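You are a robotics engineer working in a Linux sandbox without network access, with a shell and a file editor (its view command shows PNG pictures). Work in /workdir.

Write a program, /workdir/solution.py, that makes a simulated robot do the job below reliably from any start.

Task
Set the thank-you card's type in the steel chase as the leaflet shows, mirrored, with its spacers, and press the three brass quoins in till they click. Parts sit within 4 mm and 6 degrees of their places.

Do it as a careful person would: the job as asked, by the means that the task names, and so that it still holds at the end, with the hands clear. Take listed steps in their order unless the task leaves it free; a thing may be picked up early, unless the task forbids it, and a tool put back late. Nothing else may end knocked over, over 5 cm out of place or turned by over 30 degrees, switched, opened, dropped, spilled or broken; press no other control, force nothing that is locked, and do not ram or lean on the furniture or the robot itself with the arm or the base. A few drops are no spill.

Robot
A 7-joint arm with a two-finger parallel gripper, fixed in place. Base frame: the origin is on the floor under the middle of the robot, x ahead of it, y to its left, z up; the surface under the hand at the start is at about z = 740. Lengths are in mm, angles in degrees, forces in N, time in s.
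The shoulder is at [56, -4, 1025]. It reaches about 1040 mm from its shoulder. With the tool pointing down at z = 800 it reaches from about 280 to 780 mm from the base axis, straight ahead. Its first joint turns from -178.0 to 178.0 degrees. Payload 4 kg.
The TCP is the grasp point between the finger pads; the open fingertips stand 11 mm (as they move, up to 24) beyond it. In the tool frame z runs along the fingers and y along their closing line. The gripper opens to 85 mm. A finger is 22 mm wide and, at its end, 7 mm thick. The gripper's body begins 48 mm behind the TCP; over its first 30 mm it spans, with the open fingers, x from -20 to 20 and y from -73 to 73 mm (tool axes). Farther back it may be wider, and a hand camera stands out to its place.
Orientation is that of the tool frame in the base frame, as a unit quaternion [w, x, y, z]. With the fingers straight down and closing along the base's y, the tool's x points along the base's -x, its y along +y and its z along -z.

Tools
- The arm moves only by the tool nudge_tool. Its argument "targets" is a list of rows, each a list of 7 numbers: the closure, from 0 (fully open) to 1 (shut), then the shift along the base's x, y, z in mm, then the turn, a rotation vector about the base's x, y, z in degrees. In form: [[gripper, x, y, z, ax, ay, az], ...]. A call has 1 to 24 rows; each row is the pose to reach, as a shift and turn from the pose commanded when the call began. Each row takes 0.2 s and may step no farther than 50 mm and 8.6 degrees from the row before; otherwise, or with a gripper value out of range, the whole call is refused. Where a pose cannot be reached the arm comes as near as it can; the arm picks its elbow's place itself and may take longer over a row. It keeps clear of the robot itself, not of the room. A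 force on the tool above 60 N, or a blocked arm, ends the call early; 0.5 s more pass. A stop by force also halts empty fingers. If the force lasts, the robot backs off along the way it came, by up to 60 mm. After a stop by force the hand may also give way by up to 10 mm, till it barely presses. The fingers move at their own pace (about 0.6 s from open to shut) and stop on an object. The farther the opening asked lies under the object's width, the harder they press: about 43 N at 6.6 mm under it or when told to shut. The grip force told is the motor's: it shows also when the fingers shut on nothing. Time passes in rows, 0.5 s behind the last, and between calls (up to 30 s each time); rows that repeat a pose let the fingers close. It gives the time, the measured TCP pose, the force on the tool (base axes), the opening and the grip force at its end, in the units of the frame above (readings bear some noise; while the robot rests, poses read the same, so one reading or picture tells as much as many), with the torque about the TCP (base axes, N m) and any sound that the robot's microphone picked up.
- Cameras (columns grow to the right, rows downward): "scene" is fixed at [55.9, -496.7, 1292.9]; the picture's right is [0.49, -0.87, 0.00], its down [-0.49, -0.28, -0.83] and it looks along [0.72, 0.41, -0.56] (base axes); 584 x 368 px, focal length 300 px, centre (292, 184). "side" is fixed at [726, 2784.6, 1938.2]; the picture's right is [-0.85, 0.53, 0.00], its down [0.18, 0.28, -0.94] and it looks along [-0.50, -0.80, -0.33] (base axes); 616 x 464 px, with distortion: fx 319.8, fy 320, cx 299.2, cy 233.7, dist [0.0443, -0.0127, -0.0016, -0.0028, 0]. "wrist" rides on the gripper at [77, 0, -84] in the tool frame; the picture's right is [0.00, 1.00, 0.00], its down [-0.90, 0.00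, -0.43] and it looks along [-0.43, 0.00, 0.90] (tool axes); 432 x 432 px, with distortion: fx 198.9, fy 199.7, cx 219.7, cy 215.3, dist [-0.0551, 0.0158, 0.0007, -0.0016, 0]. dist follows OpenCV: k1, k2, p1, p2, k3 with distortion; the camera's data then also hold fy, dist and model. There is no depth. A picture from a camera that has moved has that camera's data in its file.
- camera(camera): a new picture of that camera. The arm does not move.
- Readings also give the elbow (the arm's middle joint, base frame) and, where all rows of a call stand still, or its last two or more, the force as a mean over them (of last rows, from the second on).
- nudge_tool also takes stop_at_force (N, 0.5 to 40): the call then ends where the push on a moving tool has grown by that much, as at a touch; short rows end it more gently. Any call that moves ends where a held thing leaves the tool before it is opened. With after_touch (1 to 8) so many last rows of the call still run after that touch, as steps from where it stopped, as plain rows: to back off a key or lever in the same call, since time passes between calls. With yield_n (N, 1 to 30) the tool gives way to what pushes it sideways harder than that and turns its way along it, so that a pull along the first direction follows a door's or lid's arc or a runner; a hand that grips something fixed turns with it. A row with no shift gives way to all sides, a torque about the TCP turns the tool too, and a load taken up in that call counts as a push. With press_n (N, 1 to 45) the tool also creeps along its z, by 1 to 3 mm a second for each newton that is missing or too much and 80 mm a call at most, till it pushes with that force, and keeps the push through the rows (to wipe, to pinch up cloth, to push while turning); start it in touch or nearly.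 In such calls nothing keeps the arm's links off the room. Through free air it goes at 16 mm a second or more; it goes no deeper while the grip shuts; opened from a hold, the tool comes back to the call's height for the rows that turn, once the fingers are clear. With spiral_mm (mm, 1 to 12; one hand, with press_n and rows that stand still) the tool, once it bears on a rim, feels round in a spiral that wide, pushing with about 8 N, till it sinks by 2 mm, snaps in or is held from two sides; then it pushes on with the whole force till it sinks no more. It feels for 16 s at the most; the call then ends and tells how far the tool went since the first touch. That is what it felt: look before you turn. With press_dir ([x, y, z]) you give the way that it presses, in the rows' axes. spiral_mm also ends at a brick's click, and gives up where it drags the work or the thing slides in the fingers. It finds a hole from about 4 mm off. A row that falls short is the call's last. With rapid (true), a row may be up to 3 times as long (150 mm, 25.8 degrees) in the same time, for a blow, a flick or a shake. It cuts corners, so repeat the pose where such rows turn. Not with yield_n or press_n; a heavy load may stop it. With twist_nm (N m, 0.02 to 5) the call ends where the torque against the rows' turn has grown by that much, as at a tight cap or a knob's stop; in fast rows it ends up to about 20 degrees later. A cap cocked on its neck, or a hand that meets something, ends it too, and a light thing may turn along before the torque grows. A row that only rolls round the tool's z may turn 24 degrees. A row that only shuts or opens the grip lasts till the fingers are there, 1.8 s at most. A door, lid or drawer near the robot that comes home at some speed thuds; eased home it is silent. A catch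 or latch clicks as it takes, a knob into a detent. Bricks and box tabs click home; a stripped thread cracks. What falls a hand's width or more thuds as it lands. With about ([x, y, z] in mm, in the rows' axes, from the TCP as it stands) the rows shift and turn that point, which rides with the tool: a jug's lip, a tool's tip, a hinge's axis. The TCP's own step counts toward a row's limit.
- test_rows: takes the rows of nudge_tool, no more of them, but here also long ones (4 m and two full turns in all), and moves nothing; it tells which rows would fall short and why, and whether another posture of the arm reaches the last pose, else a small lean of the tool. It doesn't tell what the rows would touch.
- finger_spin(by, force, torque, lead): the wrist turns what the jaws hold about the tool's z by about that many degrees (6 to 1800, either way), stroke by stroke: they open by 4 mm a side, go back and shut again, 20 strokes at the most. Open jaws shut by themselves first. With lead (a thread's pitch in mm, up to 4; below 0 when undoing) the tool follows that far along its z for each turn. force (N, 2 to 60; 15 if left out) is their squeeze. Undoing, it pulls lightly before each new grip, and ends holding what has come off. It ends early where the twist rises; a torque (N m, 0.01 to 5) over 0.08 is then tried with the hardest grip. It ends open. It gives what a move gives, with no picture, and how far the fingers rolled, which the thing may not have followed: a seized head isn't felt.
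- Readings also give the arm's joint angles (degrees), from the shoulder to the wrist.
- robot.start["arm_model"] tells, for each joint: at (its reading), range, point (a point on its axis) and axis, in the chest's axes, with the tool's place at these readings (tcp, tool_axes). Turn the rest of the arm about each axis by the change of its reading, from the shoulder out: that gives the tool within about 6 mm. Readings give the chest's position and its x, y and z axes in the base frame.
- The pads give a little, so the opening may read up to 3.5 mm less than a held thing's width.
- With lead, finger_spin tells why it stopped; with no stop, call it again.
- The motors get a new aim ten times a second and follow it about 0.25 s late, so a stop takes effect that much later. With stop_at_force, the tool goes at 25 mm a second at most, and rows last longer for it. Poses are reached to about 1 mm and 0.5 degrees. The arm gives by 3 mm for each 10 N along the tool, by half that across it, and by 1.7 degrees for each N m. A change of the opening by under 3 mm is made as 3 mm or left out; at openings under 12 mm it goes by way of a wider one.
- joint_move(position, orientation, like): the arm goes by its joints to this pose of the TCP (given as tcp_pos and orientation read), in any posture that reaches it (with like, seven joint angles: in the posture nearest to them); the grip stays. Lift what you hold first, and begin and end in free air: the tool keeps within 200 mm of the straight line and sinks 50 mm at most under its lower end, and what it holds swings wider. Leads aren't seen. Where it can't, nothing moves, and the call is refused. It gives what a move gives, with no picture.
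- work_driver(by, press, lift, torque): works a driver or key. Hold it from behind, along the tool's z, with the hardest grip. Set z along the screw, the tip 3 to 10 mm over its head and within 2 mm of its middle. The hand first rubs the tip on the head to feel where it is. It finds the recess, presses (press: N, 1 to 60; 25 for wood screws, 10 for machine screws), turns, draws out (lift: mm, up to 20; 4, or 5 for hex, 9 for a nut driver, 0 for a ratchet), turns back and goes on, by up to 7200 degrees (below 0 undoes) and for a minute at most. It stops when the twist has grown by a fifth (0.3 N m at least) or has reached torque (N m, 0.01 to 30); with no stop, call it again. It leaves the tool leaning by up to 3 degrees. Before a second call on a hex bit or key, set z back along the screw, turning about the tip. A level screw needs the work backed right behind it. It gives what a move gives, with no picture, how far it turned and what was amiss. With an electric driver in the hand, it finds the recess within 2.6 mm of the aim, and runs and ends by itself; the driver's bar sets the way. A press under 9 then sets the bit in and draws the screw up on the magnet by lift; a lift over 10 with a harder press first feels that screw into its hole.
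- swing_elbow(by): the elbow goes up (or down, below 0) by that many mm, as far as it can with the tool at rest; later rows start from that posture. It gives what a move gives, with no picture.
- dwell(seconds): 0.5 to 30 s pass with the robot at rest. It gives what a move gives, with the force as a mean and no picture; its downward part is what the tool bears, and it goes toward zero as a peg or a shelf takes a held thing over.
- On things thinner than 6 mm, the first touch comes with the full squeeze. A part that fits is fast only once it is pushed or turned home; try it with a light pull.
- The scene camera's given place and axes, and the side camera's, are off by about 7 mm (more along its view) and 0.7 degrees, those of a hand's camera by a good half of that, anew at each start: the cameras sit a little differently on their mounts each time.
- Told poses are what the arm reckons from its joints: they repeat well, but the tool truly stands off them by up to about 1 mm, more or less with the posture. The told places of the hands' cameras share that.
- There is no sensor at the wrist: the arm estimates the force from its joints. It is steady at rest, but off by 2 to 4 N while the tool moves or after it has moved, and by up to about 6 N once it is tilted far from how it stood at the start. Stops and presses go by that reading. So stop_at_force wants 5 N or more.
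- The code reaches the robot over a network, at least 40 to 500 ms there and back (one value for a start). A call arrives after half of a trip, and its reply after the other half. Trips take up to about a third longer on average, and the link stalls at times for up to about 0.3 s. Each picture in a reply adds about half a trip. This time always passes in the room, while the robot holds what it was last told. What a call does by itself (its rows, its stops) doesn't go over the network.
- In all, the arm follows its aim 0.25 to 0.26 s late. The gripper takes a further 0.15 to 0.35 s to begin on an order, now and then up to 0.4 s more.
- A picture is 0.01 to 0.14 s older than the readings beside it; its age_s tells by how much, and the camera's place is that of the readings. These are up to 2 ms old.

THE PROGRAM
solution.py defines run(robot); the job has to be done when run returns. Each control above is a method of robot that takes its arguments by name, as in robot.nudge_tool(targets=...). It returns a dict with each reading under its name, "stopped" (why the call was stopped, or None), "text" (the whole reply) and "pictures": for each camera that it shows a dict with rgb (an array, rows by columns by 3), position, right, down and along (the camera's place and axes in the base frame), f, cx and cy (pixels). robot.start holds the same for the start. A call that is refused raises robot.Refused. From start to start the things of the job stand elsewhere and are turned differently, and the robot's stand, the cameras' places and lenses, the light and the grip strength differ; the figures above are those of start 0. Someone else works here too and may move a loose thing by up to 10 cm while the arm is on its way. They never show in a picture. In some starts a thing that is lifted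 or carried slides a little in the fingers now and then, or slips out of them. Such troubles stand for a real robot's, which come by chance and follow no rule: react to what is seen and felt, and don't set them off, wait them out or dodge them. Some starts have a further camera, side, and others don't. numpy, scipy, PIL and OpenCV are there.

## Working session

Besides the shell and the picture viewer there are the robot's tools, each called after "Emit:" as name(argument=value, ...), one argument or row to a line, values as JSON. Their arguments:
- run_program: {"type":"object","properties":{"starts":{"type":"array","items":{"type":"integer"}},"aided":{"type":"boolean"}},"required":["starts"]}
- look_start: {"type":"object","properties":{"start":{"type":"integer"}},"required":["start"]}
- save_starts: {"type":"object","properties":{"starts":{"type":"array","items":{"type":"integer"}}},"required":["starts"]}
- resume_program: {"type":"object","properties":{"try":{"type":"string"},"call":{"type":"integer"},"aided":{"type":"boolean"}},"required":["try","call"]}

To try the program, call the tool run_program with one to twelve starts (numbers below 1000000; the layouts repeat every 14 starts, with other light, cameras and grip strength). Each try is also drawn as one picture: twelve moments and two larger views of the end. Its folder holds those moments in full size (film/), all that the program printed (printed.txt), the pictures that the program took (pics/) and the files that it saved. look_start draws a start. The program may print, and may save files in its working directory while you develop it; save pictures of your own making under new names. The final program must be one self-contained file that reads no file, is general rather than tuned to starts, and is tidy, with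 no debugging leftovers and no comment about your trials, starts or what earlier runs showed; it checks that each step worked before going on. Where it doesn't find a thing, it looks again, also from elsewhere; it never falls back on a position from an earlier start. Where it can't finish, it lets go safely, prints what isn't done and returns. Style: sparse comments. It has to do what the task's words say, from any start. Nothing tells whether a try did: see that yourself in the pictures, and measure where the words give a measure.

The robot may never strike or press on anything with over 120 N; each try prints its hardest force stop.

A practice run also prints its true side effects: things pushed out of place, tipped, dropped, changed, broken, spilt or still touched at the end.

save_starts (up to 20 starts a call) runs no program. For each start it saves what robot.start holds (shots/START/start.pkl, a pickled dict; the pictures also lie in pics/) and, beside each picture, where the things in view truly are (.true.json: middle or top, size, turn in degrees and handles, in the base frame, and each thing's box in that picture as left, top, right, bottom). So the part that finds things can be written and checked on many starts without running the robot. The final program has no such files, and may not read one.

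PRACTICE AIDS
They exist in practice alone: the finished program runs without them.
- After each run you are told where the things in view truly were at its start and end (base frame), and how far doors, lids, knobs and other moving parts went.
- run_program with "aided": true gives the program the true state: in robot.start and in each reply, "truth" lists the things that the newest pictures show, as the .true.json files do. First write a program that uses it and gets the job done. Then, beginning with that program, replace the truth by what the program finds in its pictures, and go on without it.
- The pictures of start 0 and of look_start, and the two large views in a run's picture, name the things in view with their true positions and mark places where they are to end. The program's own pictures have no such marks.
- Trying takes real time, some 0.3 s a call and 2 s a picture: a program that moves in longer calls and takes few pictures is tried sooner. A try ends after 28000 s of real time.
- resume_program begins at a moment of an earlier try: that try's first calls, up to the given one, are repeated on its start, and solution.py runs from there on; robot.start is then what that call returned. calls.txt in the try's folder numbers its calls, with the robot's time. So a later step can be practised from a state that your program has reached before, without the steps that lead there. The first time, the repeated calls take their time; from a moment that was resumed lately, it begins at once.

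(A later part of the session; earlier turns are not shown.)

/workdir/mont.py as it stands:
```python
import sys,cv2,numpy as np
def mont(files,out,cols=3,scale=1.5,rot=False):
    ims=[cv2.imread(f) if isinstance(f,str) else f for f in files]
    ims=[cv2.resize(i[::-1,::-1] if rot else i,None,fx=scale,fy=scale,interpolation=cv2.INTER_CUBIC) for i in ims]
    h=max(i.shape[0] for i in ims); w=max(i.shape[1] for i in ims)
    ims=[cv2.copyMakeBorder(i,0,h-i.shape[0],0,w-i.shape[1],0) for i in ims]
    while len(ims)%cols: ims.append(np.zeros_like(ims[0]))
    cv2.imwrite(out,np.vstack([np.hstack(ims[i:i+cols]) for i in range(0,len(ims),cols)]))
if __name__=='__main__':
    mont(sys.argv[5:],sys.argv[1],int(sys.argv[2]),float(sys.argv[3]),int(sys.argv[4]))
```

Emit:
run_program(
  starts=[16,17,19,21,23,24,27,42],
)

```text
start 16: the program ran to its end; ended at 1204 s after 679 calls; force stops 0; side effects: none; picture: runs/022_start16/film.png
truly, at the start (base frame, mm): steel chase middle [473.0, -94.0, 749.0], turned -5.0 degrees; wide dark spacer middle [868.0, -348.0, 747.0], turned -94.0 degrees; narrow dark spacer middle [719.0, -168.0, 747.0], turned 22.0 degrees; wide pale spacer middle [450.0, -371.0, 747.0], turned -172.0 degrees; letter t type middle [678.0, 115.0, 752.0], turned 89.0 degrees; letter h type middle [484.0, 381.0, 752.0], turned -137.0 degrees; letter a type middle [776.0, -6.0, 752.0], turned -173.0 degrees; letter n type middle [797.0, 362.0, 752.0], turned 178.0 degrees; letter k type middle [651.0, 348.0, 752.0], turned 105.0 degrees; narrow pale spacer middle [514.0, -267.0, 747.0], turned 15.0 degrees; heart ornament middle [634.0, 468.0, 752.0], turned 144.0 degrees; letter y type middle [552.0, 321.0, 752.0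], turned -170.0 degrees; letter o type middle [608.0, 236.0, 752.0], turned -170.0 degrees; letter u type middle [482.0, 237.0, 752.0], turned 23.0 degrees; heart ornament middle [655.0, -68.0, 752.0], turned -130.0 degrees; narrow pale spacer middle [561.0, -473.0, 747.0], turned -18.0 degrees
truly, at the end (base frame, mm): steel chase middle [473.0, -94.0, 749.0], turned -5.0 degrees; wide dark spacer middle [381.0, -85.0, 751.0], turned -95.0 degrees; narrow dark spacer middle [552.0, -100.0, 751.0], turned -95.0 degrees; wide pale spacer middle [474.0, -26.0, 751.0], turned 175.0 degrees; letter t type middle [533.0, -70.0, 756.0], turned -5.0 degrees; letter h type middle [504.0, -67.0, 756.0], turned 175.0 degrees; letter a type middle [471.0, -64.0, 756.0], turned -5.0 degrees; letter n type middle [439.0, -61.0, 756.0], turned 175.0 degrees; letter k type middle [410.0, -59.0, 756.0], turned -5.0 degrees; narrow pale spacer middle [468.0, -93.0, 751.0], turned -5.0 degrees; heart ornament middle [526.0, -128.0, 756.0], turned -5.0 degrees; letter y type middle [496.0, -126.0, 756.0], turned -5.0 degrees; letter o type middle [464.0, -123.0, 756.0], turned 175.0 degrees; letter u type middle [434.0, -120.0, 756.0], turned -5.0 degrees; heart ornament middle [405.0, -117.0, 756.0], turned -5.0 degrees; narrow pale spacer middle [463.0, -152.0, 751.0], turned -5.0 degrees
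setback 120.6 the wide dark spacer slipped out
setback 160.0 the wide dark spacer slipped out
setback 260.1 the wide pale spacer slipped out
setback 279.9 the wide pale spacer slipped out
setback 615.3 the heart slipped out
setback 636.2 the heart slipped out
setback 657.5 the heart slipped out
setback 1053.8 the quoin slipped out
setback 1105.9 the quoin slipped out
The form is set and its three quoins have clicked.

start 17: the program ran to its end; ended at 745 s after 313 calls; force stops 0; side effects: none; picture: runs/022_start17/film.png
truly, at the start (base frame, mm): steel chase middle [452.0, -22.0, 749.0], turned -178.0 degrees; wide dark spacer middle [579.0, -302.0, 747.0], turned -11.0 degrees; narrow dark spacer middle [712.0, -150.0, 747.0], turned 3.0 degrees; wide pale spacer middle [771.0, -400.0, 747.0], turned 33.0 degrees; letter t type middle [754.0, 112.0, 752.0], turned 108.0 degrees; letter h type middle [599.0, 272.0, 752.0], turned -109.0 degrees; letter a type middle [801.0, -3.0, 752.0], turned 140.0 degrees; letter n type middle [788.0, 180.0, 752.0], turned -151.0 degrees; letter k type middle [510.0, 161.0, 752.0], turned -83.0 degrees; narrow pale spacer middle [607.0, -216.0, 747.0], turned 9.0 degrees; heart ornament middle [582.0, 156.0, 752.0], turned -58.0 degrees; letter y type middle [585.0, 437.0, 752.0], turned 122.0 degrees; letter o type middle [443.0, 374.0, 752.0], turned 93.0 degrees; letter u type middle [440.0, 472.0, 752.0], turned 68.0 degrees; heart ornament middle [414.0, 273.0, 752.0], turned -152.0 degrees; narrow pale spacer middle [590.0, -400.0, 747.0], turned 8.0 degrees
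truly, at the end (base frame, mm): steel chase middle [452.0, -22.0, 749.0], turned -178.0 degrees; wide dark spacer middle [544.0, -19.0, 751.0], turned -88.0 degrees; narrow dark spacer middle [712.0, -150.0, 747.0], turned 3.0 degrees; wide pale spacer middle [458.0, -89.0, 751.0], turned 2.0 degrees; letter t type middle [754.0, 112.0, 752.0], turned 108.0 degrees; letter h type middle [599.0, 272.0, 752.0], turned -109.0 degrees; letter a type middle [527.0, -53.0, 779.0], turned 176.0 degrees; letter n type middle [489.0, -50.0, 756.0], turned -178.0 degrees; letter k type middle [518.0, -49.0, 756.0], turned -178.0 degrees; narrow pale spacer middle [607.0, -216.0, 747.0], turned 9.0 degrees; heart ornament middle [582.0, 156.0, 752.0], turned -58.0 degrees; letter y type middle [585.0, 437.0, 752.0], turned 122.0 degrees; letter o type middle [443.0, 374.0, 752.0], turned 93.0 degrees; letter u type middle [440.0, 472.0, 752.0], turned 68.0 degrees; heart ornament middle [414.0, 273.0, 752.0], turned -152.0 degrees; narrow pale spacer middle [590.0, -400.0, 747.0], turned 8.0 degrees
setback 155.2 the wide pale spacer slipped out
setback 297.6 the A slipped out
Stopped: the A cannot be found within reach.
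Not set: A, H, T, narrow pale spacer, heart, U, O, Y, heart, narrow pale spacer, narrow dark spacer, quoin, quoin, quoin.

start 19: the program ran to its end; ended at 991 s after 579 calls; force stops 0; side effects: none; picture: runs/022_start19/film.png
truly, at the start (base frame, mm): steel chase middle [636.0, 14.0, 749.0], turned -84.0 degrees; wide dark spacer middle [618.0, -292.0, 747.0], turned 1.0 degrees; narrow dark spacer middle [696.0, -237.0, 747.0], turned -171.0 degrees; wide pale spacer middle [571.0, -485.0, 747.0], turned -165.0 degrees; letter t type middle [721.0, 204.0, 752.0], turned 44.0 degrees; letter h type middle [621.0, 419.0, 752.0], turned 137.0 degrees; letter a type middle [582.0, 303.0, 752.0], turned 23.0 degrees; letter n type middle [448.0, 29.0, 752.0], turned -33.0 degrees; letter k type middle [725.0, 270.0, 752.0], turned -142.0 degrees; narrow pale spacer middle [385.0, -28.0, 747.0], turned -82.0 degrees; heart ornament middle [372.0, 205.0, 752.0], turned 13.0 degrees; letter y type middle [684.0, 349.0, 752.0], turned -8.0 degrees; letter o type middle [627.0, 208.0, 752.0], turned -176.0 degrees; letter u type middle [440.0, 93.0, 752.0], turned 87.0 degrees; heart ornament middle [357.0, 369.0, 752.0], turned -101.0 degrees; narrow pale spacer middle [493.0, -362.0, 747.0], turned -24.0 degrees
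truly, at the end (base frame, mm): steel chase middle [636.0, 14.0, 749.0], turned -84.0 degrees; wide dark spacer middle [628.0, 106.0, 751.0], turned 6.0 degrees; narrow dark spacer middle [645.0, -65.0, 751.0], turned -174.0 degrees; wide pale spacer middle [703.0, 25.0, 751.0], turned 96.0 degrees; letter t type middle [671.0, -40.0, 756.0], turned -84.0 degrees; letter h type middle [668.0, -11.0, 756.0], turned -84.0 degrees; letter a type middle [665.0, 21.0, 756.0], turned -84.0 degrees; letter n type middle [662.0, 53.0, 756.0], turned -84.0 degrees; letter k type middle [659.0, 82.0, 756.0], turned -84.0 degrees; narrow pale spacer middle [635.0, 18.0, 751.0], turned -85.0 degrees; heart ornament middle [600.0, 76.0, 756.0], turned -85.0 degrees; letter y type middle [609.0, -14.0, 756.0], turned -85.0 degrees; letter o type middle [606.0, 18.0, 756.0], turned 95.0 degrees; letter u type middle [603.0, 48.0, 756.0], turned -85.0 degrees; heart ornament middle [612.0, -45.0, 756.0], turned -85.0 degrees; narrow pale spacer middle [577.0, 13.0, 751.0], turned -85.0 degrees
setback 146.2 the wide pale spacer slipped out
setback 259.7 the A slipped out
setback 634.6 the heart slipped out
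setback 842.4 the quoin slipped out
setback 892.4 the fingers missed the quoin
setback 929.0 the quoin slipped out
The form is set and its three quoins have clicked.

start 21: the program ran to its end; ended at 1359 s after 636 calls; force stops 0; side effects: none; picture: runs/022_start21/film.png
truly, at the start (base frame, mm): steel chase middle [550.0, -62.0, 749.0], turned -171.0 degrees; wide dark spacer middle [639.0, -346.0, 747.0], turned -4.0 degrees; narrow dark spacer middle [606.0, -252.0, 747.0], turned 0.0 degrees; wide pale spacer middle [656.0, -566.0, 747.0], turned -107.0 degrees; letter t type middle [438.0, 412.0, 752.0], turned -67.0 degrees; letter h type middle [743.0, 392.0, 752.0], turned -12.0 degrees; letter a type middle [576.0, 193.0, 752.0], turned -158.0 degrees; letter n type middle [482.0, 259.0, 752.0], turned -175.0 degrees; letter k type middle [735.0, -144.0, 752.0], turned 148.0 degrees; narrow pale spacer middle [612.0, -292.0, 747.0], turned -1.0 degrees; heart ornament middle [769.0, 146.0, 752.0], turned 0.0 degrees; letter y type middle [781.0, 59.0, 752.0], turned -12.0 degrees; letter o type middle [585.0, 385.0, 752.0], turned 166.0 degrees; letter u type middle [494.0, 129.0, 752.0], turned 34.0 degrees; heart ornament middle [664.0, 157.0, 752.0], turned -54.0 degrees; narrow pale spacer middle [646.0, -412.0, 747.0], turned 17.0 degrees
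truly, at the end (base frame, mm): steel chase middle [550.0, -62.0, 749.0], turned -171.0 degrees; wide dark spacer middle [641.0, -49.0, 751.0], turned -81.0 degrees; narrow dark spacer middle [520.0, -247.0, 747.0], turned 10.0 degrees; wide pale spacer middle [565.0, -129.0, 751.0], turned 9.0 degrees; letter t type middle [498.0, -100.0, 756.0], turned -171.0 degrees; letter h type middle [527.0, -96.0, 756.0], turned 9.0 degrees; letter a type middle [559.0, -91.0, 756.0], turned -171.0 degrees; letter n type middle [590.0, -86.0, 756.0], turned -171.0 degrees; letter k type middle [619.0, -82.0, 756.0], turned -171.0 degrees; narrow pale spacer middle [540.0, -104.0, 775.0], turned 5.0 degrees; heart ornament middle [489.0, -42.0, 756.0], turned -171.0 degrees; letter y type middle [520.0, -37.0, 756.0], turned -171.0 degrees; letter o type middle [552.0, -32.0, 756.0], turned -171.0 degrees; letter u type middle [581.0, -27.0, 756.0], turned -171.0 degrees; heart ornament middle [610.0, -22.0, 756.0], turned -171.0 degrees; narrow pale spacer middle [554.0, -62.0, 751.0], turned 9.0 degrees
setback 304.0 the H slipped out
setback 374.0 the narrow pale spacer slipped out
setback 426.0 the narrow pale spacer slipped out
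setback 540.6 the U slipped out
setback 698.7 the Y slipped out
setback 843.3 the narrow pale spacer slipped out
Stopped: the narrow pale spacer cannot be found within reach.
Not set: narrow pale spacer, narrow dark spacer, quoin, quoin, quoin.

start 23: the program ran to its end; ended at 1076 s after 611 calls; force stops 0; side effects: none; picture: runs/022_start23/film.png
truly, at the start (base frame, mm): steel chase middle [446.0, 41.0, 749.0], turned 3.0 degrees; wide dark spacer middle [829.0, -314.0, 747.0], turned 93.0 degrees; narrow dark spacer middle [664.0, -103.0, 747.0], turned 84.0 degrees; wide pale spacer middle [545.0, -536.0, 747.0], turned 131.0 degrees; letter t type middle [639.0, 394.0, 752.0], turned -76.0 degrees; letter h type middle [392.0, 400.0, 752.0], turned 142.0 degrees; letter a type middle [788.0, 319.0, 752.0], turned 122.0 degrees; letter n type middle [628.0, 139.0, 752.0], turned 53.0 degrees; letter k type middle [687.0, 306.0, 752.0], turned 62.0 degrees; narrow pale spacer middle [539.0, -278.0, 747.0], turned -2.0 degrees; heart ornament middle [528.0, 398.0, 752.0], turned -96.0 degrees; letter y type middle [793.0, 22.0, 752.0], turned -95.0 degrees; letter o type middle [540.0, 219.0, 752.0], turned 32.0 degrees; letter u type middle [515.0, 535.0, 752.0], turned 9.0 degrees; heart ornament middle [710.0, 166.0, 752.0], turned -166.0 degrees; narrow pale spacer middle [482.0, -218.0, 747.0], turned 17.0 degrees
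truly, at the end (base frame, mm): steel chase middle [446.0, 41.0, 749.0], turned 3.0 degrees; wide dark spacer middle [354.0, 38.0, 751.0], turned -87.0 degrees; narrow dark spacer middle [525.0, 45.0, 751.0], turned -87.0 degrees; wide pale spacer middle [438.0, 108.0, 751.0], turned -177.0 degrees; letter t type middle [501.0, 73.0, 756.0], turned 3.0 degrees; letter h type middle [472.0, 71.0, 756.0], turned -177.0 degrees; letter a type middle [440.0, 70.0, 756.0], turned 3.0 degrees; letter n type middle [408.0, 68.0, 756.0], turned 3.0 degrees; letter k type middle [379.0, 67.0, 756.0], turned 3.0 degrees; narrow pale spacer middle [441.0, 40.0, 751.0], turned 3.0 degrees; heart ornament middle [382.0, 8.0, 756.0], turned 3.0 degrees; letter y type middle [473.0, 12.0, 756.0], turned 3.0 degrees; letter o type middle [441.0, 11.0, 756.0], turned 3.0 degrees; letter u type middle [411.0, 9.0, 756.0], turned 3.0 degrees; heart ornament middle [503.0, 14.0, 756.0], turned 3.0 degrees; narrow pale spacer middle [444.0, -19.0, 751.0], turned 3.0 degrees
setback 111.5 the wide dark spacer slipped out
setback 149.1 the wide dark spacer slipped out
setback 222.5 the fingers missed the wide dark spacer
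setback 246.5 the wide dark spacer slipped out
setback 524.3 the T slipped out
setback 694.3 the Y slipped out
setback 935.1 the quoin slipped out
The form is set and its three quoins have clicked.

start 24: the program ran to its end; ended at 1137 s after 655 calls; force stops 0; side effects: none; picture: runs/022_start24/film.png
truly, at the start (base frame, mm): steel chase middle [638.0, -164.0, 749.0], turned -87.0 degrees; wide dark spacer middle [541.0, -492.0, 747.0], turned -175.0 degrees; narrow dark spacer middle [627.0, -337.0, 747.0], turned -169.0 degrees; wide pale spacer middle [705.0, -536.0, 747.0], turned 65.0 degrees; letter t type middle [526.0, 291.0, 752.0], turned -33.0 degrees; letter h type middle [707.0, 93.0, 752.0], turned -170.0 degrees; letter a type middle [642.0, 23.0, 752.0], turned 118.0 degrees; letter n type middle [509.0, 89.0, 752.0], turned 31.0 degrees; letter k type middle [418.0, -189.0, 752.0], turned 159.0 degrees; narrow pale spacer middle [432.0, -375.0, 747.0], turned 156.0 degrees; heart ornament middle [620.0, 247.0, 752.0], turned -162.0 degrees; letter y type middle [488.0, 181.0, 752.0], turned -40.0 degrees; letter o type middle [397.0, -90.0, 752.0], turned 58.0 degrees; letter u type middle [764.0, 23.0, 752.0], turned 42.0 degrees; heart ornament middle [561.0, 159.0, 752.0], turned -152.0 degrees; narrow pale spacer middle [796.0, -515.0, 747.0], turned 100.0 degrees
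truly, at the end (base frame, mm): steel chase middle [638.0, -164.0, 749.0], turned -87.0 degrees; wide dark spacer middle [633.0, -72.0, 751.0], turned -177.0 degrees; narrow dark spacer middle [643.0, -243.0, 751.0], turned -177.0 degrees; wide pale spacer middle [705.0, -156.0, 751.0], turned 93.0 degrees; letter t type middle [671.0, -219.0, 756.0], turned -87.0 degrees; letter h type middle [669.0, -190.0, 756.0], turned 93.0 degrees; letter a type middle [667.0, -157.0, 756.0], turned -87.0 degrees; letter n type middle [665.0, -126.0, 756.0], turned -87.0 degrees; letter k type middle [664.0, -97.0, 756.0], turned -87.0 degrees; narrow pale spacer middle [638.0, -160.0, 751.0], turned 93.0 degrees; heart ornament middle [612.0, -222.0, 756.0], turned -87.0 degrees; letter y type middle [610.0, -191.0, 756.0], turned -87.0 degrees; letter o type middle [608.0, -159.0, 756.0], turned -87.0 degrees; letter u type middle [606.0, -129.0, 756.0], turned -87.0 degrees; heart ornament middle [605.0, -101.0, 756.0], turned -87.0 degrees; narrow pale spacer middle [579.0, -163.0, 751.0], turned 93.0 degrees
setback 187.6 the K slipped out
setback 307.0 the T slipped out
setback 352.8 the narrow pale spacer slipped out
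setback 448.0 the fingers missed the heart
setback 514.8 the U slipped out
setback 556.1 the U slipped out
setback 795.3 the heart slipped out
The form is set and its three quoins have clicked.

start 27: the program ran to its end; ended at 950 s after 282 calls; force stops 0; side effects: none; picture: runs/022_start27/film.png
truly, at the start (base frame, mm): steel chase middle [482.0, -56.0, 749.0], turned -177.0 degrees; wide dark spacer middle [838.0, -442.0, 747.0], turned 112.0 degrees; narrow dark spacer middle [574.0, -245.0, 747.0], turned 5.0 degrees; wide pale spacer middle [663.0, -449.0, 747.0], turned 61.0 degrees; letter t type middle [712.0, 227.0, 752.0], turned -87.0 degrees; letter h type middle [571.0, 314.0, 752.0], turned -61.0 degrees; letter a type middle [730.0, 339.0, 752.0], turned 163.0 degrees; letter n type middle [540.0, 452.0, 752.0], turned -108.0 degrees; letter k type middle [780.0, 94.0, 752.0], turned 150.0 degrees; narrow pale spacer middle [381.0, -232.0, 747.0], turned 10.0 degrees; heart ornament middle [577.0, 382.0, 752.0], turned 163.0 degrees; letter y type middle [691.0, 164.0, 752.0], turned -29.0 degrees; letter o type middle [532.0, 106.0, 752.0], turned 2.0 degrees; letter u type middle [620.0, 236.0, 752.0], turned 84.0 degrees; heart ornament middle [791.0, 275.0, 752.0], turned 162.0 degrees; narrow pale spacer middle [503.0, -446.0, 747.0], turned -109.0 degrees
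truly, at the end (base frame, mm): steel chase middle [482.0, -56.0, 749.0], turned -177.0 degrees; wide dark spacer middle [542.0, -221.0, 764.0], turned 80.0 degrees; narrow dark spacer middle [574.0, -245.0, 747.0], turned 5.0 degrees; wide pale spacer middle [663.0, -449.0, 747.0], turned 61.0 degrees; letter t type middle [712.0, 227.0, 752.0], turned -87.0 degrees; letter h type middle [571.0, 314.0, 752.0], turned -61.0 degrees; letter a type middle [730.0, 339.0, 752.0], turned 163.0 degrees; letter n type middle [540.0, 452.0, 752.0], turned -108.0 degrees; letter k type middle [780.0, 94.0, 752.0], turned 150.0 degrees; narrow pale spacer middle [381.0, -232.0, 747.0], turned 10.0 degrees; heart ornament middle [577.0, 382.0, 752.0], turned 163.0 degrees; letter y type middle [691.0, 164.0, 752.0], turned -29.0 degrees; letter o type middle [532.0, 106.0, 752.0], turned 2.0 degrees; letter u type middle [620.0, 236.0, 752.0], turned 84.0 degrees; heart ornament middle [791.0, 275.0, 752.0], turned 162.0 degrees; narrow pale spacer middle [503.0, -446.0, 747.0], turned -109.0 degrees
setback 156.7 the wide dark spacer slipped out
Stopped: the wide dark spacer cannot be found within reach.
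Not set: wide dark spacer, wide pale spacer, K, N, A, H, T, narrow pale spacer, heart, U, O, Y, heart, narrow pale spacer, narrow dark spacer, quoin, quoin, quoin.

start 42: the program ran to its end; ended at 1357 s after 732 calls; force stops 0; side effects: none; picture: runs/022_start42/film.png
truly, at the start (base frame, mm): steel chase middle [446.0, 35.0, 749.0], turned -41.0 degrees; wide dark spacer middle [750.0, -139.0, 747.0], turned 110.0 degrees; narrow dark spacer middle [592.0, -192.0, 747.0], turned 4.0 degrees; wide pale spacer middle [547.0, -511.0, 747.0], turned -32.0 degrees; letter t type middle [560.0, 488.0, 752.0], turned -46.0 degrees; letter h type middle [625.0, 246.0, 752.0], turned -108.0 degrees; letter a type middle [696.0, 74.0, 752.0], turned -14.0 degrees; letter n type middle [620.0, 375.0, 752.0], turned -11.0 degrees; letter k type middle [762.0, 79.0, 752.0], turned 93.0 degrees; narrow pale spacer middle [608.0, -272.0, 747.0], turned 4.0 degrees; heart ornament middle [472.0, 318.0, 752.0], turned 144.0 degrees; letter y type middle [659.0, -96.0, 752.0], turned 155.0 degrees; letter o type middle [750.0, 171.0, 752.0], turned -109.0 degrees; letter u type middle [785.0, 379.0, 752.0], turned -134.0 degrees; heart ornament middle [732.0, 279.0, 752.0], turned 90.0 degrees; narrow pale spacer middle [553.0, -357.0, 747.0], turned -22.0 degrees
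truly, at the end (base frame, mm): steel chase middle [446.0, 35.0, 749.0], turned -41.0 degrees; wide dark spacer middle [377.0, 96.0, 751.0], turned -131.0 degrees; narrow dark spacer middle [592.0, -192.0, 747.0], turned 4.0 degrees; wide pale spacer middle [487.0, 90.0, 751.0], turned -41.0 degrees; letter t type middle [509.0, 21.0, 756.0], turned -40.0 degrees; letter h type middle [487.0, 40.0, 756.0], turned 140.0 degrees; letter a type middle [462.0, 61.0, 756.0], turned -41.0 degrees; letter n type middle [438.0, 81.0, 756.0], turned -41.0 degrees; letter k type middle [416.0, 100.0, 756.0], turned -41.0 degrees; narrow pale spacer middle [443.0, 38.0, 751.0], turned -41.0 degrees; heart ornament middle [378.0, 54.0, 756.0], turned -41.0 degrees; letter y type middle [659.0, -96.0, 752.0], turned 155.0 degrees; letter o type middle [750.0, 171.0, 752.0], turned -109.0 degrees; letter u type middle [500.0, 73.0, 775.0], turned -45.0 degrees; heart ornament middle [732.0, 279.0, 752.0], turned 90.0 degrees; narrow pale spacer middle [553.0, -357.0, 747.0], turned -22.0 degrees
setback 207.3 the K slipped out
setback 241.3 the K slipped out
setback 325.0 the N slipped out
setback 465.6 the A slipped out
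setback 574.5 the T slipped out
setback 616.4 the narrow pale spacer slipped out
setback 633.0 the narrow pale spacer lies on its side
setback 663.7 the narrow pale spacer lies on its side
setback 741.8 the narrow pale spacer lies on its side
setback 771.5 the narrow pale spacer lies on its side
setback 800.2 the narrow pale spacer lies on its side
setback 830.7 the narrow pale spacer lies on its side
setback 989.0 the U slipped out
Stopped: the U cannot be found within reach.
Not set: U, O, Y, heart, narrow pale spacer, narrow dark spacer, quoin, quoin, quoin.
```

```bash
cd /workdir; for s in 17:297 21:843 27:156 42:989; do echo "--- $s"; grep -v "\. pic" runs/022_start${s%:*}/dev.txt | grep -B3 -A22 "SETBACK ${s#*:}" | grep -v contrast | cut -c1-220; done; cat pics.py
```

```text
--- 17:297
   . 294.2 3  [726.9 -70.7 812.9] err [0.5 -0.1 0.2] 0.2 F [0.6 0.5 -0.6] w 42 30.4 j [-2 62 12 46 -11 72 -30] 
DELIBERATE DROP A 9
   . 297.6 13  [451.3 -44.8 813.2] err [0.1 -0.2 -0.1] 0.29 F [0.6 -0.2 -0.7] w 52 0.1 j [-6 31 1 115 -1 33 9] 
SETBACK 297.6 the A slipped out
   . 298.9 1  [451.4 -45 813.1] err [0.4 0.1 0] 0.16 F [0.9 -0.4 -0.5] w 60 0.2 j [-6 31 1 115 -1 34 9] mean force: [0.82, -0.33, -0.5]
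   . 299.9 1  [451.4 -45 819.6] err [-0.1 0.1 -0.4] 0.16 F [0.8 -0.3 -0.9] w 60 0 j [-6 31 1 115 -1 35 9] 
   . 302.3 7  [373.8 -106.5 875.4] err [0 -0.6 0.6] 0.27 F [0.6 -0.3 -0.2] w 14.4 0.1 j [-74 23 -48 130 -3 27 71] 
examine [451. -45.] 13  spots 
   . elbow [-74.1 23.1 -47.5 129.5 -3.4 27 71.4] [373.8 -107.1 876]
   . elbow [-48 16.7 -13.7 130.3 -30 31.3 98.9] [374.2 -106.2 875.9]
   . 308.4 5  [408.2 55.2 941.1] err [-0.2 0 0.3] 0.03 F [0.8 1.2 -0.6] w 14.4 0 j [28 6 20 124 -4 39 4] 
   . 310.9 5  [334 221.9 941.1] err [-0 -0.4 -0.1] 0.17 F [0.8 -0.3 -0.1] w 14.4 0.1 j [43 6 5 123 -1 39 1] 
   . 313.6 5  [186.4 329.2 941.1] err [0.2 -0.6 -0.2] 0.14 F [1 0 0] w 14.4 0 j [59 7 -10 123 2 39 -2] 
   . 316.3 5  [327 481.7 932.7] err [1.4 0.2 -0.6] 0.44 F [-0.2 0.3 -0.9] w 14.4 0 j [59 26 -3 100 2 32 -2] 
   . 319 6  [546.5 394 926.6] err [0.2 0.1 -0.2] 0.62 F [0.1 0 -0.6] w 14.4 0.1 j [38 30 -0 101 -2 14 2] 
   . 322.7 7  [596.6 123.9 932.7] err [0.5 1 -0.1] 0.13 F [1.2 0.9 -0.2] w 14.4 0 j [17 26 5 100 -5 32 4] 
   . 325.8 7  [773.3 -62.4 926.6] err [0.2 -0.5 -0.3] 0.39 F [-0.1 0.9 -1.7] w 14.4 0 j [-1 40 7 82 -13 24 10] 
   . 329.7 8  [673.8 -368.8 926.6] err [0.5 0.9 -0] 0.14 F [-0.2 1.6 -0.9] w 14.4 0.2 j [-25 40 10 82 -16 24 12] 
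   . 333.2 6  [462.8 -375.6 932.7] err [-0.1 -0.7 -0.8] 0.3 F [1 1 -0.4] w 14.4 0 j [-32 26 16 101 -14 33 12] 
   . 336.7 6  [586.7 -161 932.7] err [-1.3 -1.8 -0.4] 0.09 F [0.2 0.5 -0.6] w 14.4 0.1 j [-11 25 9 101 -8 32 7] 
   . 340.6 8  [281.9 -274 941.1] err [0.5 -0.4 -0.6] 0.23 F [0.5 1.4 -1.2] w 14.4 0.1 j [-29 6 24 124 -5 38 6] 
   . 343.9 5  [389.2 -126.4 941.1] err [-0.4 -1 -0] 0.15 F [0.3 1.4 -0.9] w 14.4 0.1 j [-12 6 10 124 -2 39 3] 
stock 13 ['heart(583,156,-58;0.98)', 'heart(414,273,-152;0.96)', 'O(443,374,93;0.98)', 'U(440,472,68;0.96)', 'Y(585,437,122;0.97)', 'quoin(668,18,10;0.95)', 'T(754,112,108;0.97)', 'H(599,272,71;0.97)', 'quoin(864,-247,12
   . 365.7 2  [408.2 -55.2 941.1] err [-0.1 -0.1 0.1] 0.41 F [0.6 -0.1 -0.3] w 14.4 0 j [-5 6 4 123 -1 39 1] 
   . 368.3 5  [389.2 126.4 941.1] err [-0.1 0 0.1] 0.25 F [1.1 -0.4 -0.1] w 14.4 0.1 j [12 7 -10 123 2 39 -2] 
   . 371.8 5  [281.9 274 941.1] err [0.1 0.6 0.4] 0.26 F [0.9 0.3 -0.4] w 14.4 0 j [29 7 -24 123 5 39 -5] 
--- 21:843
   . 839.9 3  [469.8 -319.5 809.1] err [-0.2 -0 -0.1] 0.16 F [0.2 0.3 -1.4] w 16.8 27.7 j [-30 44 14 90 -13 48 45] 
DELIBERATE DROP narrow pale spacer 8
   . 843.3 13  [537.7 5.7 809.5] err [2 -24.8 0] 1.33 F [0.4 0.2 0] w 26.7 0 j [7 40 14 98 -12 44 21] 
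SETBACK 843.3 the narrow pale spacer slipped out
   . 844.8 1  [539.7 -19.1 809.5] err [0.2 0.5 0] 0.59 F [0.2 0 0.8] w 34.6 0 j [6 40 14 98 -12 44 21] mean force: [0.21, -0.01, 0.63]
   . 846 2  [539.7 -19.1 823.5] err [0.8 0.7 0.3] 0.59 F [-0.3 0.8 0.6] w 34.6 0.2 j [7 38 14 98 -12 46 21] 
   . 848.3 4  [441.1 -15.4 875.3] err [0.4 0.7 -0.1] 0.52 F [0.4 -0.4 -0.4] w 13.9 0 j [7 15 12 133 -18 13 19] 
examine [540. -19.] 4  spots [[583 -136] [540 -19] [474 -117]]
   . 854.1 14  [533.9 -162.6 815] err [-0 -0 0.1] 0.32 F [1 -0.3 0] w 13.9 0.1 j [-62 73 -52 68 7 77 113] 
examine [540. -19.] 4  spots [[583 -136] [540 -19] [474 -117] [468 -100]]
   . elbow [-62 72.7 -51.8 68.1 7.1 76.7 113.4] [533.9 -162.6 815.1]
   . elbow [-46.2 62.3 -12.4 68.8 -26.9 81.4 137.1] [533.8 -162.2 815.3]
   . 864.4 24  [562.2 103.6 824.7] err [-0.7 0.5 0.2] 0.38 F [0.8 -0.2 0.4] w 13.9 0.1 j [61 64 48 83 -176 -60 71] 
   . 865.8 3  [545.5 123.9 815] err [0 -0.4 -0.1] 0.33 F [0 0.4 1.2] w 13.9 0.1 j [54 66 39 70 -174 -77 59] 
examine [540. -19.] 4  spots [[583 -136] [540 -19] [474 -117]]
   . 868.8 7  [545.5 123.7 1000.5] err [-0.1 -0.3 0.1] 0.22 F [0.8 1 0.3] w 13.9 0.2 j [45 48 20 62 -154 -98 58] 
unwind [466.6 103.5 1000.3] [4.3 11.5 -11.7 103.7 3 54.9 -2.9] None
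   . 882.1 17  [500.8 -21.9 879.3] err [0.4 0.4 0.3] 0.37 F [1.2 0.9 0.9] w 13.9 0 j [21 35 18 96 10 58 -117] 
examine [ 474. -117.] 4 ['narrow dark s(520,-247,10;1.00)'] spots [[583 -136] [540 -19] [473 -113]]
   . 887.9 19  [364.9 -174.6 851.9] err [-0.4 0.3 0.1] 0.38 F [-0.5 0 0.8] w 13.9 0 j [-38 28 28 133 111 -52 -27] 
examine [ 473. -113.] 4 ['narrow dark s(520,-247,10;1.00)'] spots [[583 -136] [540 -19] [473 -113]]
   . 890.8 6  [365.2 -174.4 1000.5] err [0.5 0.3 0.6] 0.2 F [0.1 0.8 0.8] w 13.9 0.1 j [-30 7 33 120 137 -64 -64] 
unwind [424.3 -208 1000.6] [-41.5 11.6 -13.7 103.7 3.5 54.9 -3.1] None
   . 902.7 8  [402.1 11.8 819] err [0.1 -0.4 -0.3] 0.21 F [-0.3 0.8 0.4] w 13.9 0.1 j [72 48 41 134 50 23 -148] 
examine [ 473. -113.] 4 ['narrow dark s(520,-247,10;1.00)'] spots [[583 -136] [540 -19] [473 -113]]
   locate 2 ['narrow 1.32 lvNone t66 b-0.6;', 'narrow 1.39 lvNone t62 b-0.6;', 'narrow 1.42 lvNone t63 b-0.7;', 'narrow 1.69 lvNone t43 b-0.5;', 'narrow 1.81 lvNone t93 b-0.6;']
--- 27:156
   . 153.4 3  [441.8 -395.6 808.6] err [-0.6 0.9 -0.6] 0.15 F [1.6 2.2 -1.9] w 24.8 14.7 j [-57 48 -20 82 19 53 -84] 
DELIBERATE DROP wide dark spacer 7
   . 156.7 12  [569.7 -51.5 808.6] err [-5.9 -75.4 0.1] 5.98 F [1.1 -0.5 0.1] w 35.2 0.1 j [-28 46 -23 89 22 50 -96] 
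SETBACK 156.7 the wide dark spacer slipped out
   . 158.1 1  [563.8 -126.9 808.7] err [0.1 0.7 -0.4] 0.33 F [0.3 0.3 -0.1] w 43.2 0.2 j [-28 46 -24 89 22 50 -95] mean force: [0.28, 0.31, -0.09]
   . 159.3 2  [563.8 -126.9 822.6] err [0.4 0.7 -0.5] 0.33 F [-0.1 1 -1.3] w 43.2 0.1 j [-28 45 -24 88 21 52 -95] 
   . 162 5  [587.8 -31.4 875.4] err [-0.1 0.5 -0.5] 0.23 F [1.7 -0.2 -0.5] w 14.5 0 j [1 44 -12 78 28 70 -127] 
examine [ 564. -127.] 17 ['narrow dark s(574,-244,5;1.00)', 'quoin(699,-230,58;0.94)', 'quoin(751,-121,95;0.97)'] spots [[547 -199] [555 -152]]
   . 171.3 18  [444.3 -210.7 852] err [0.1 1.1 -0.6] 0.26 F [1.7 0.4 0.5] w 14.5 0.1 j [-76 37 -35 119 147 -24 -74] 
examine [ 555. -152.] 17 ['quoin(643,-329,69;0.95)', 'quoin(699,-230,58;0.94)', 'quoin(751,-121,95;0.97)', 'narrow pale s(381,-232,10;1.00)', 'narrow dark s(576,-246,5;0.85)'] spots [[539 -286] [555 -200] [563 -151]]
   . 178.7 6  [444.6 -210.2 1000.6] err [-0 0.6 0.4] 0.23 F [0.3 1.5 1] w 14.5 0.1 j [-77 18 -32 108 150 -51 -88] 
unwind [428.5 -200.9 1001.1] [-21 10.8 9 104.2 -2 55 2] None
   . 193.2 16  [521.4 -288.5 819.1] err [0.1 -0.1 -0.5] 0.35 F [0.8 1 -0.5] w 14.5 0.1 j [-67 72 -39 57 -5 83 119] 
examine [ 563. -151.] 17 ['quoin(643,-329,69;0.95)', 'quoin(699,-230,58;0.94)', 'quoin(751,-121,95;0.97)', 'narrow dark s(575,-244,5;0.91)', 'narrow pale s(381,-232,11;1.00)'] spots [[539 -286] [549 -203] [558 -146]]
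   locate 3 ['wide d 1.72 lvNone t29 b-1.0;', 'wide d 2.00 lvNone t85 b2.8;', 'wide d 2.06 lvNone t84 b2.1;', 'wide d 2.36 lvNone t87 b1.1;', 'wide d 2.90 lvNone t75 b0.7;']
   . 198.8 5  [511 -294.2 875.4] err [-1.3 -0.7 -1] 0.23 F [1.2 0.1 -0.7] w 14.5 0.1 j [-60 49 -31 75 4 66 103] 
examine [ 549. -203.] 17 ['narrow pale s(381,-232,11;1.00)', 'quoin(643,-329,69;0.97)', 'narrow dark s(575,-244,5;0.91)', 'quoin(699,-230,58;0.97)'] spots [[536 -280] [548 -201] [557 -149]]
   . 208 19  [500.4 -85.7 848] err [-0.6 -0.5 0.1] 0.61 F [0.1 -0.3 -1] w 14.5 0.2 j [57 57 77 120 -52 32 -23] 
examine [ 548. -201.] 17 ['narrow pale s(381,-232,11;1.00)', 'quoin(643,-329,69;0.97)', 'narrow dark s(575,-244,5;0.91)', 'quoin(699,-230,58;0.97)'] spots [[537 -287] [552 -198] [559 -152]]
   . elbow [57.4 57.3 77.1 120.3 -51.8 31.8 -23.2] [499.8 -86.2 848.1]
   . elbow [29.1 34.1 25.3 118.8 43.9 27.9 -115.2] [500.2 -86 848.1]
   . 220 14  [420.2 -254.4 815.1] err [-0.3 -0 -1] 0.17 F [0.2 1.7 2.3] w 14.5 0 j [-27 62 62 122 88 -99 -15] 
--- 42:989
   . 984.6 3  [641.8 334.1 811.6] err [0.5 -0.4 -0.6] 0.07 F [-0.4 -0.1 -0.6] w 42.1 34.5 j [32 62 6 46 -5 72 37] 
DELIBERATE DROP U 14
   . 989 19  [399 26.7 811.3] err [0.3 -0.3 0] 0.44 F [-0.7 -0.5 0.7] w 52 0.1 j [-6 28 -14 125 14 28 121] 
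SETBACK 989 the U slipped out
   . 990 1  [399.3 26.4 811.3] err [0.2 0.2 -0.1] 0.41 F [-0.6 -0.2 0.2] w 60.1 0 j [-6 28 -14 125 14 28 121] mean force: [-0.53, -0.32, 0.38]
   . 990.8 1  [399.3 26.4 818.8] err [-0.3 0.2 -0.1] 0.36 F [-0.4 -0.1 0] w 60.1 0.1 j [-7 27 -14 124 13 30 121] 
   . 993 8  [406.9 -71.8 874.5] err [0 0.1 0.2] 0.44 F [1.1 0.5 -0.7] w 13.5 0 j [-38 28 -16 111 -13 52 127] 
examine [399.  27.] 8  spots [[520 97]]
   . 995.3 4  [540.2 0.5 878.5] err [0.9 0 -0.8] 0.4 F [-1.1 0.3 0.7] w 13.5 0.1 j [-21 40 -15 88 -10 62 116] 
examine [520.  97.] 8  spots [[520 97]]
   . 1001.6 19  [415.3 165 851.1] err [0.3 -0.2 -0] 0.57 F [-2 -0.8 0.2] w 13.5 0.1 j [28 33 -31 126 -107 -54 31] 
examine [520.  97.] 8  spots [[520 97]]
   . 1004.9 6  [415.3 164.9 999.7] err [-0.2 0 -0] 0.25 F [-1.3 -1.1 -0.2] w 13.5 0 j [18 15 -41 114 -130 -65 64] 
unwind [440.8 177 999.7] [10.7 12 -16.7 103.5 4.4 54.9 -4.3] None
   . 1015.3 8  [441.6 -23.1 818.2] err [0.4 -0.2 -0.3] 0.42 F [-1.2 0.1 0] w 13.5 0.1 j [-79 63 -59 127 9 15 88] 
examine [520.  97.] 8  spots [[517 99]]
   . elbow [-79.2 63.2 -59.1 126.8 8.9 14.7 87.6] [442 -23.3 817.9]
   . elbow [-53.5 44.3 -18 127.7 -68.5 38 162.4] [441.9 -23.4 818.4]
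   . 1024.4 10  [408.2 55 940.2] err [0.4 -0.8 0.8] 0.29 F [1.4 -0.4 0.5] w 13.5 0 j [46 6 41 124 -8 39 9] 
   . elbow [46 6.5 41.3 124.3 -7.6 39 9.1] [408.6 54.2 941]
   . elbow [45.8 6.7 41.1 124.2 -7.8 39.1 9.3] [408.5 54.1 940.5]
   . 1027.3 5  [334 221.7 940.2] err [-0.6 0.6 -0.6] 0.45 F [-2 -0.9 -0.9] w 13.5 0.1 j [62 6 25 124 -4 38 4] 
   . 1029.6 5  [186.4 329 940.2] err [0.1 -0.1 -0.6] 0.11 F [-0.3 -0.2 2.2] w 13.5 0 j [77 6 8 124 -2 38 2] 
   . 1032.5 5  [327 481.5 931.8] err [-0 0 0] 0.4 F [0.7 -0.7 -0.6] w 13.5 0 j [70 26 12 101 -11 32 10] 
   . 1034.8 6  [546.5 393.8 925.7] err [0.3 0.3 -0.2] 0.3 F [-2.1 0.9 0] w 13.5 0.1 j [44 30 8 101 -19 15 18] 
   . 1038.2 7  [596.6 123.7 931.8] err [0.7 1.1 -0.7] 0.07 F [-0.8 0.5 -1.1] w 13.5 0 j [28 26 22 101 -20 33 17] 
import sys,glob,os
def pics(run,t0=0,t1=1e9):
    ts=[float(l.split()[1]) for l in open(f'{run}/calls.txt') if l.split()[3]=='camera']
    fs=sorted((f for f in glob.glob(f'{run}/pics/*_wrist.png') if not os.path.basename(f).startswith('000_')),key=lambda f:int(os.path.basename(f).split('_')[0]))
    ts=ts[-len(fs):] if len(fs)<len(ts) and len(fs)<600 else ts
    return [f for t,f in zip(ts,fs) if t0<=t<=t1]
if __name__=="__main__": print(*pics(sys.argv[1],float(sys.argv[2]),float(sys.argv[3])))
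```

```bash
cd /workdir && python3 mont.py /tmp/m.png 4 0.85 0 $(python3 pics.py runs/022_start17 301 304) $(python3 pics.py runs/022_start21 847 867) $(python3 pics.py runs/022_start27 161 195) $(python3 pics.py runs/022_start42 992 1017) $(python3 pics.py runs/022_start42 617 660 | cut -d' ' -f1) && sed -n '1,/^class Match/p' src/b_vision.py
```

```text
# ---------------------------------------------------------------- seeing

CAMERA_AT = np.array([76.85, 0.0, -85.4])
CAMERA_AXES = (turn("y", -25.48) @ turn("z", 90)).T   # rows: the picture's right, down and ahead in the tool frame


def fingertip(opening):
    """How far the fingertips stand beyond the TCP."""
    return float(np.interp(opening, [0, 17, 30, 42, 53, 64, 75, 85], [23.7, 23.9, 23.2, 22.1, 20.3, 17.9, 14.7, 10.8]))


class View:
    """A wrist picture. Colour ratios against the green mat tell things apart; plain mixes locate their edges."""

    def __init__(self, picture, opening, mount):
        self.picture = picture
        r, g, b = cv2.split(cv2.GaussianBlur(picture["rgb"].astype(np.float32), (0, 0), 0.6))
        total = r + g + b + 30
        red, yellow = (r - g) / total, (g - b) / total
        mat = (red < -0.035) & (yellow > -0.005) & (yellow < 0.08) & (total > 200)
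        red0, yellow0 = (np.median(red[mat]), np.median(yellow[mat])) if mat.sum() > 2000 else (-0.075, 0.025)
        red, yellow = red - np.float32(red0), yellow - np.float32(yellow0)
        self.channel = {"red": red, "yellow": yellow, "warm": red + yellow / 2}
        mixes = {"light": 0.3 * total, "pale wood": r - b / 2, "dark wood": r - g, "brass": r - b, "green": g}
        self.channel.update({name: mix / np.median(total[:250]) for name, mix in mixes.items()})
        self.remount(mount)
        self.clear = self.not_hidden_by_hand(opening, mount)

    def not_hidden_by_hand(self, opening, mount):
        clear = np.ones(self.picture["rgb"].shape[:2], np.uint8)
        y, z = opening / 2, fingertip(opening)
        finger = 11, [(y, z), (y + 7, z), (y + 14, z - 12), (y, z - 38), (y + 14, z - 38)]
        links = 16, [(y - 1, z - 36), (y + 25, z - 36), (y + 60, z - 55), (5, -55), (90, -55)]
        for half, outline in (finger, links):
            for side in (-1, 1):
                corners = np.array([(x, side * v, w) for x in (-half, half) for v, w in outline])
                pixels = self.pixel((corners - CAMERA_AT) @ CAMERA_AXES.T - mount[:3])
                cv2.fillConvexPoly(clear, cv2.convexHull(np.int32(pixels.round())), 0)
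        clear[int(0.8 * len(clear)):] = 0
        margin = 9 if mount.any() else 17
        clear = cv2.erode(clear, np.ones((margin, margin), np.uint8))
        clear[:3], clear[:, :3], clear[:, -3:] = 0, 0, 0
        return clear

    def cover(self, parts, margin=2):
        """A mask of the pixels that these parts take up."""
        mask = np.zeros_like(self.clear)
        for part in parts:
            x, y = np.array(part.kind.size[:2]) / 2 + margin
            corners = apply(part.pose, grid([-x, x], [-y, y], [-margin, part.kind.height]))
            cv2.fillConvexPoly(mask, cv2.convexHull(np.int32(self.project(corners).round())), 1)
        return mask

    def hide(self, part):
        self.clear &= 1 - self.cover([part], 3)

    def placement(self, mount):
        p = self.picture
        axes = np.array([p["right"], p["down"], p["along"]])
        return p["position"] + mount[:3] @ axes, Rotation.from_rotvec(mount[3:], degrees=True).as_matrix() @ axes

    def remount(self, mount):
        self.eye, self.axes = self.placement(mount)

    def pixel(self, local):
        p = self.picture
        depth = np.maximum(local[..., 2], 1)
        x, y = np.clip(local[..., 0] / depth, -2, 2), np.clip(local[..., 1] / depth, -2, 2)
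        k1, k2, p1, p2, k3 = p.get("dist", np.zeros(5))
        r2 = x * x + y * y
        radial = 1 + r2 * (k1 + r2 * (k2 + r2 * k3))
        u = x * radial + 2 * p1 * x * y + p2 * (r2 + 2 * x * x)
        v = y * radial + 2 * p2 * x * y + p1 * (r2 + 2 * y * y)
        return np.stack([p["f"] * u + p["cx"], p.get("fy", p["f"]) * v + p["cy"]], -1)

    def project(self, points, mount=None):
        eye, axes = (self.eye, self.axes) if mount is None else self.placement(mount)
        return self.pixel((points - eye) @ axes.T)

    def read(self, name, pixels):
        uv = pixels.astype(np.float32).reshape(len(pixels), -1, 2)
        image, how = (self.clear, cv2.INTER_NEAREST) if name == "clear" else (self.channel[name], cv2.INTER_LINEAR)
        return cv2.remap(image, uv[..., 0], uv[..., 1], how).reshape(pixels.shape[:-1])

    def sees(self, points, cover=None):
        uv = np.clip(np.int32(self.project(points).round()), 0, np.array(self.clear.shape[::-1]) - 1)
        return (self.clear if cover is None else self.clear & (1 - cover))[uv[..., 1], uv[..., 0]] > 0

    def pixel_size(self, point):
        return np.linalg.norm(point - self.eye) / self.picture["f"]

    def plan(self, xs, ys, z):
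        """Pixels of a level grid (rows along y), and which of them are in sight."""
        points = grid(xs, ys, [z]).reshape(len(xs), len(ys), 3).transpose(1, 0, 2)
        pixels = self.project(points)
        steep = np.linalg.norm(points[..., :2] - self.eye[:2], axis=-1) < 1.6 * (self.eye[2] - z)
        return pixels, (self.read("clear", pixels) > 0) & steep

    def match(self, edges, pose, name, reach):
        """Looks across each edge point for the steepest fall of a channel."""
        points = apply(pose, edges[:, :3])
        at = self.project(points)
        tangent = self.project(points + edges[:, 3:6] @ pose[:3, :3].T) - at
        tangent /= np.linalg.norm(tangent, axis=1, keepdims=True) + 1e-9
        normal = tangent[:, ::-1] * [1, -1]
        normal *= np.sign(((self.project(points + edges[:, 6:9] @ pose[:3, :3].T) - at) * normal).sum(1))[:, None]
        steps = np.arange(-reach - 1.5, reach + 1.6, 0.5)
        line = at[:, None] + steps[:, None] * normal[:, None]
        profile = sum(self.read(name, line + k * tangent[:, None]) for k in (-1, 0, 1)) / 3
        fall = (profile[:, :-4] + profile[:, 1:-3] - profile[:, 3:-1] - profile[:, 4:]) / 2
        steps = steps[2:-2]
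        best = 1 + np.argmax(fall[:, 1:-1] * (1 - 0.3 * (steps[1:-1] / reach) ** 2), 1)
        a, b, c = (fall[np.arange(len(at)), best + k] for k in (-1, 0, 1))
        offset = steps[best] + 0.5 * np.clip((a - c) / np.minimum(2 * (a - 2 * b + c), -1e-9), -1, 1)
        seen = self.read("clear", at) > 0
        return Match(self, edges[:, :3], at + offset[:, None] * normal, normal, offset, seen, seen & (b > 0.014))


@dataclass
class Match:
```

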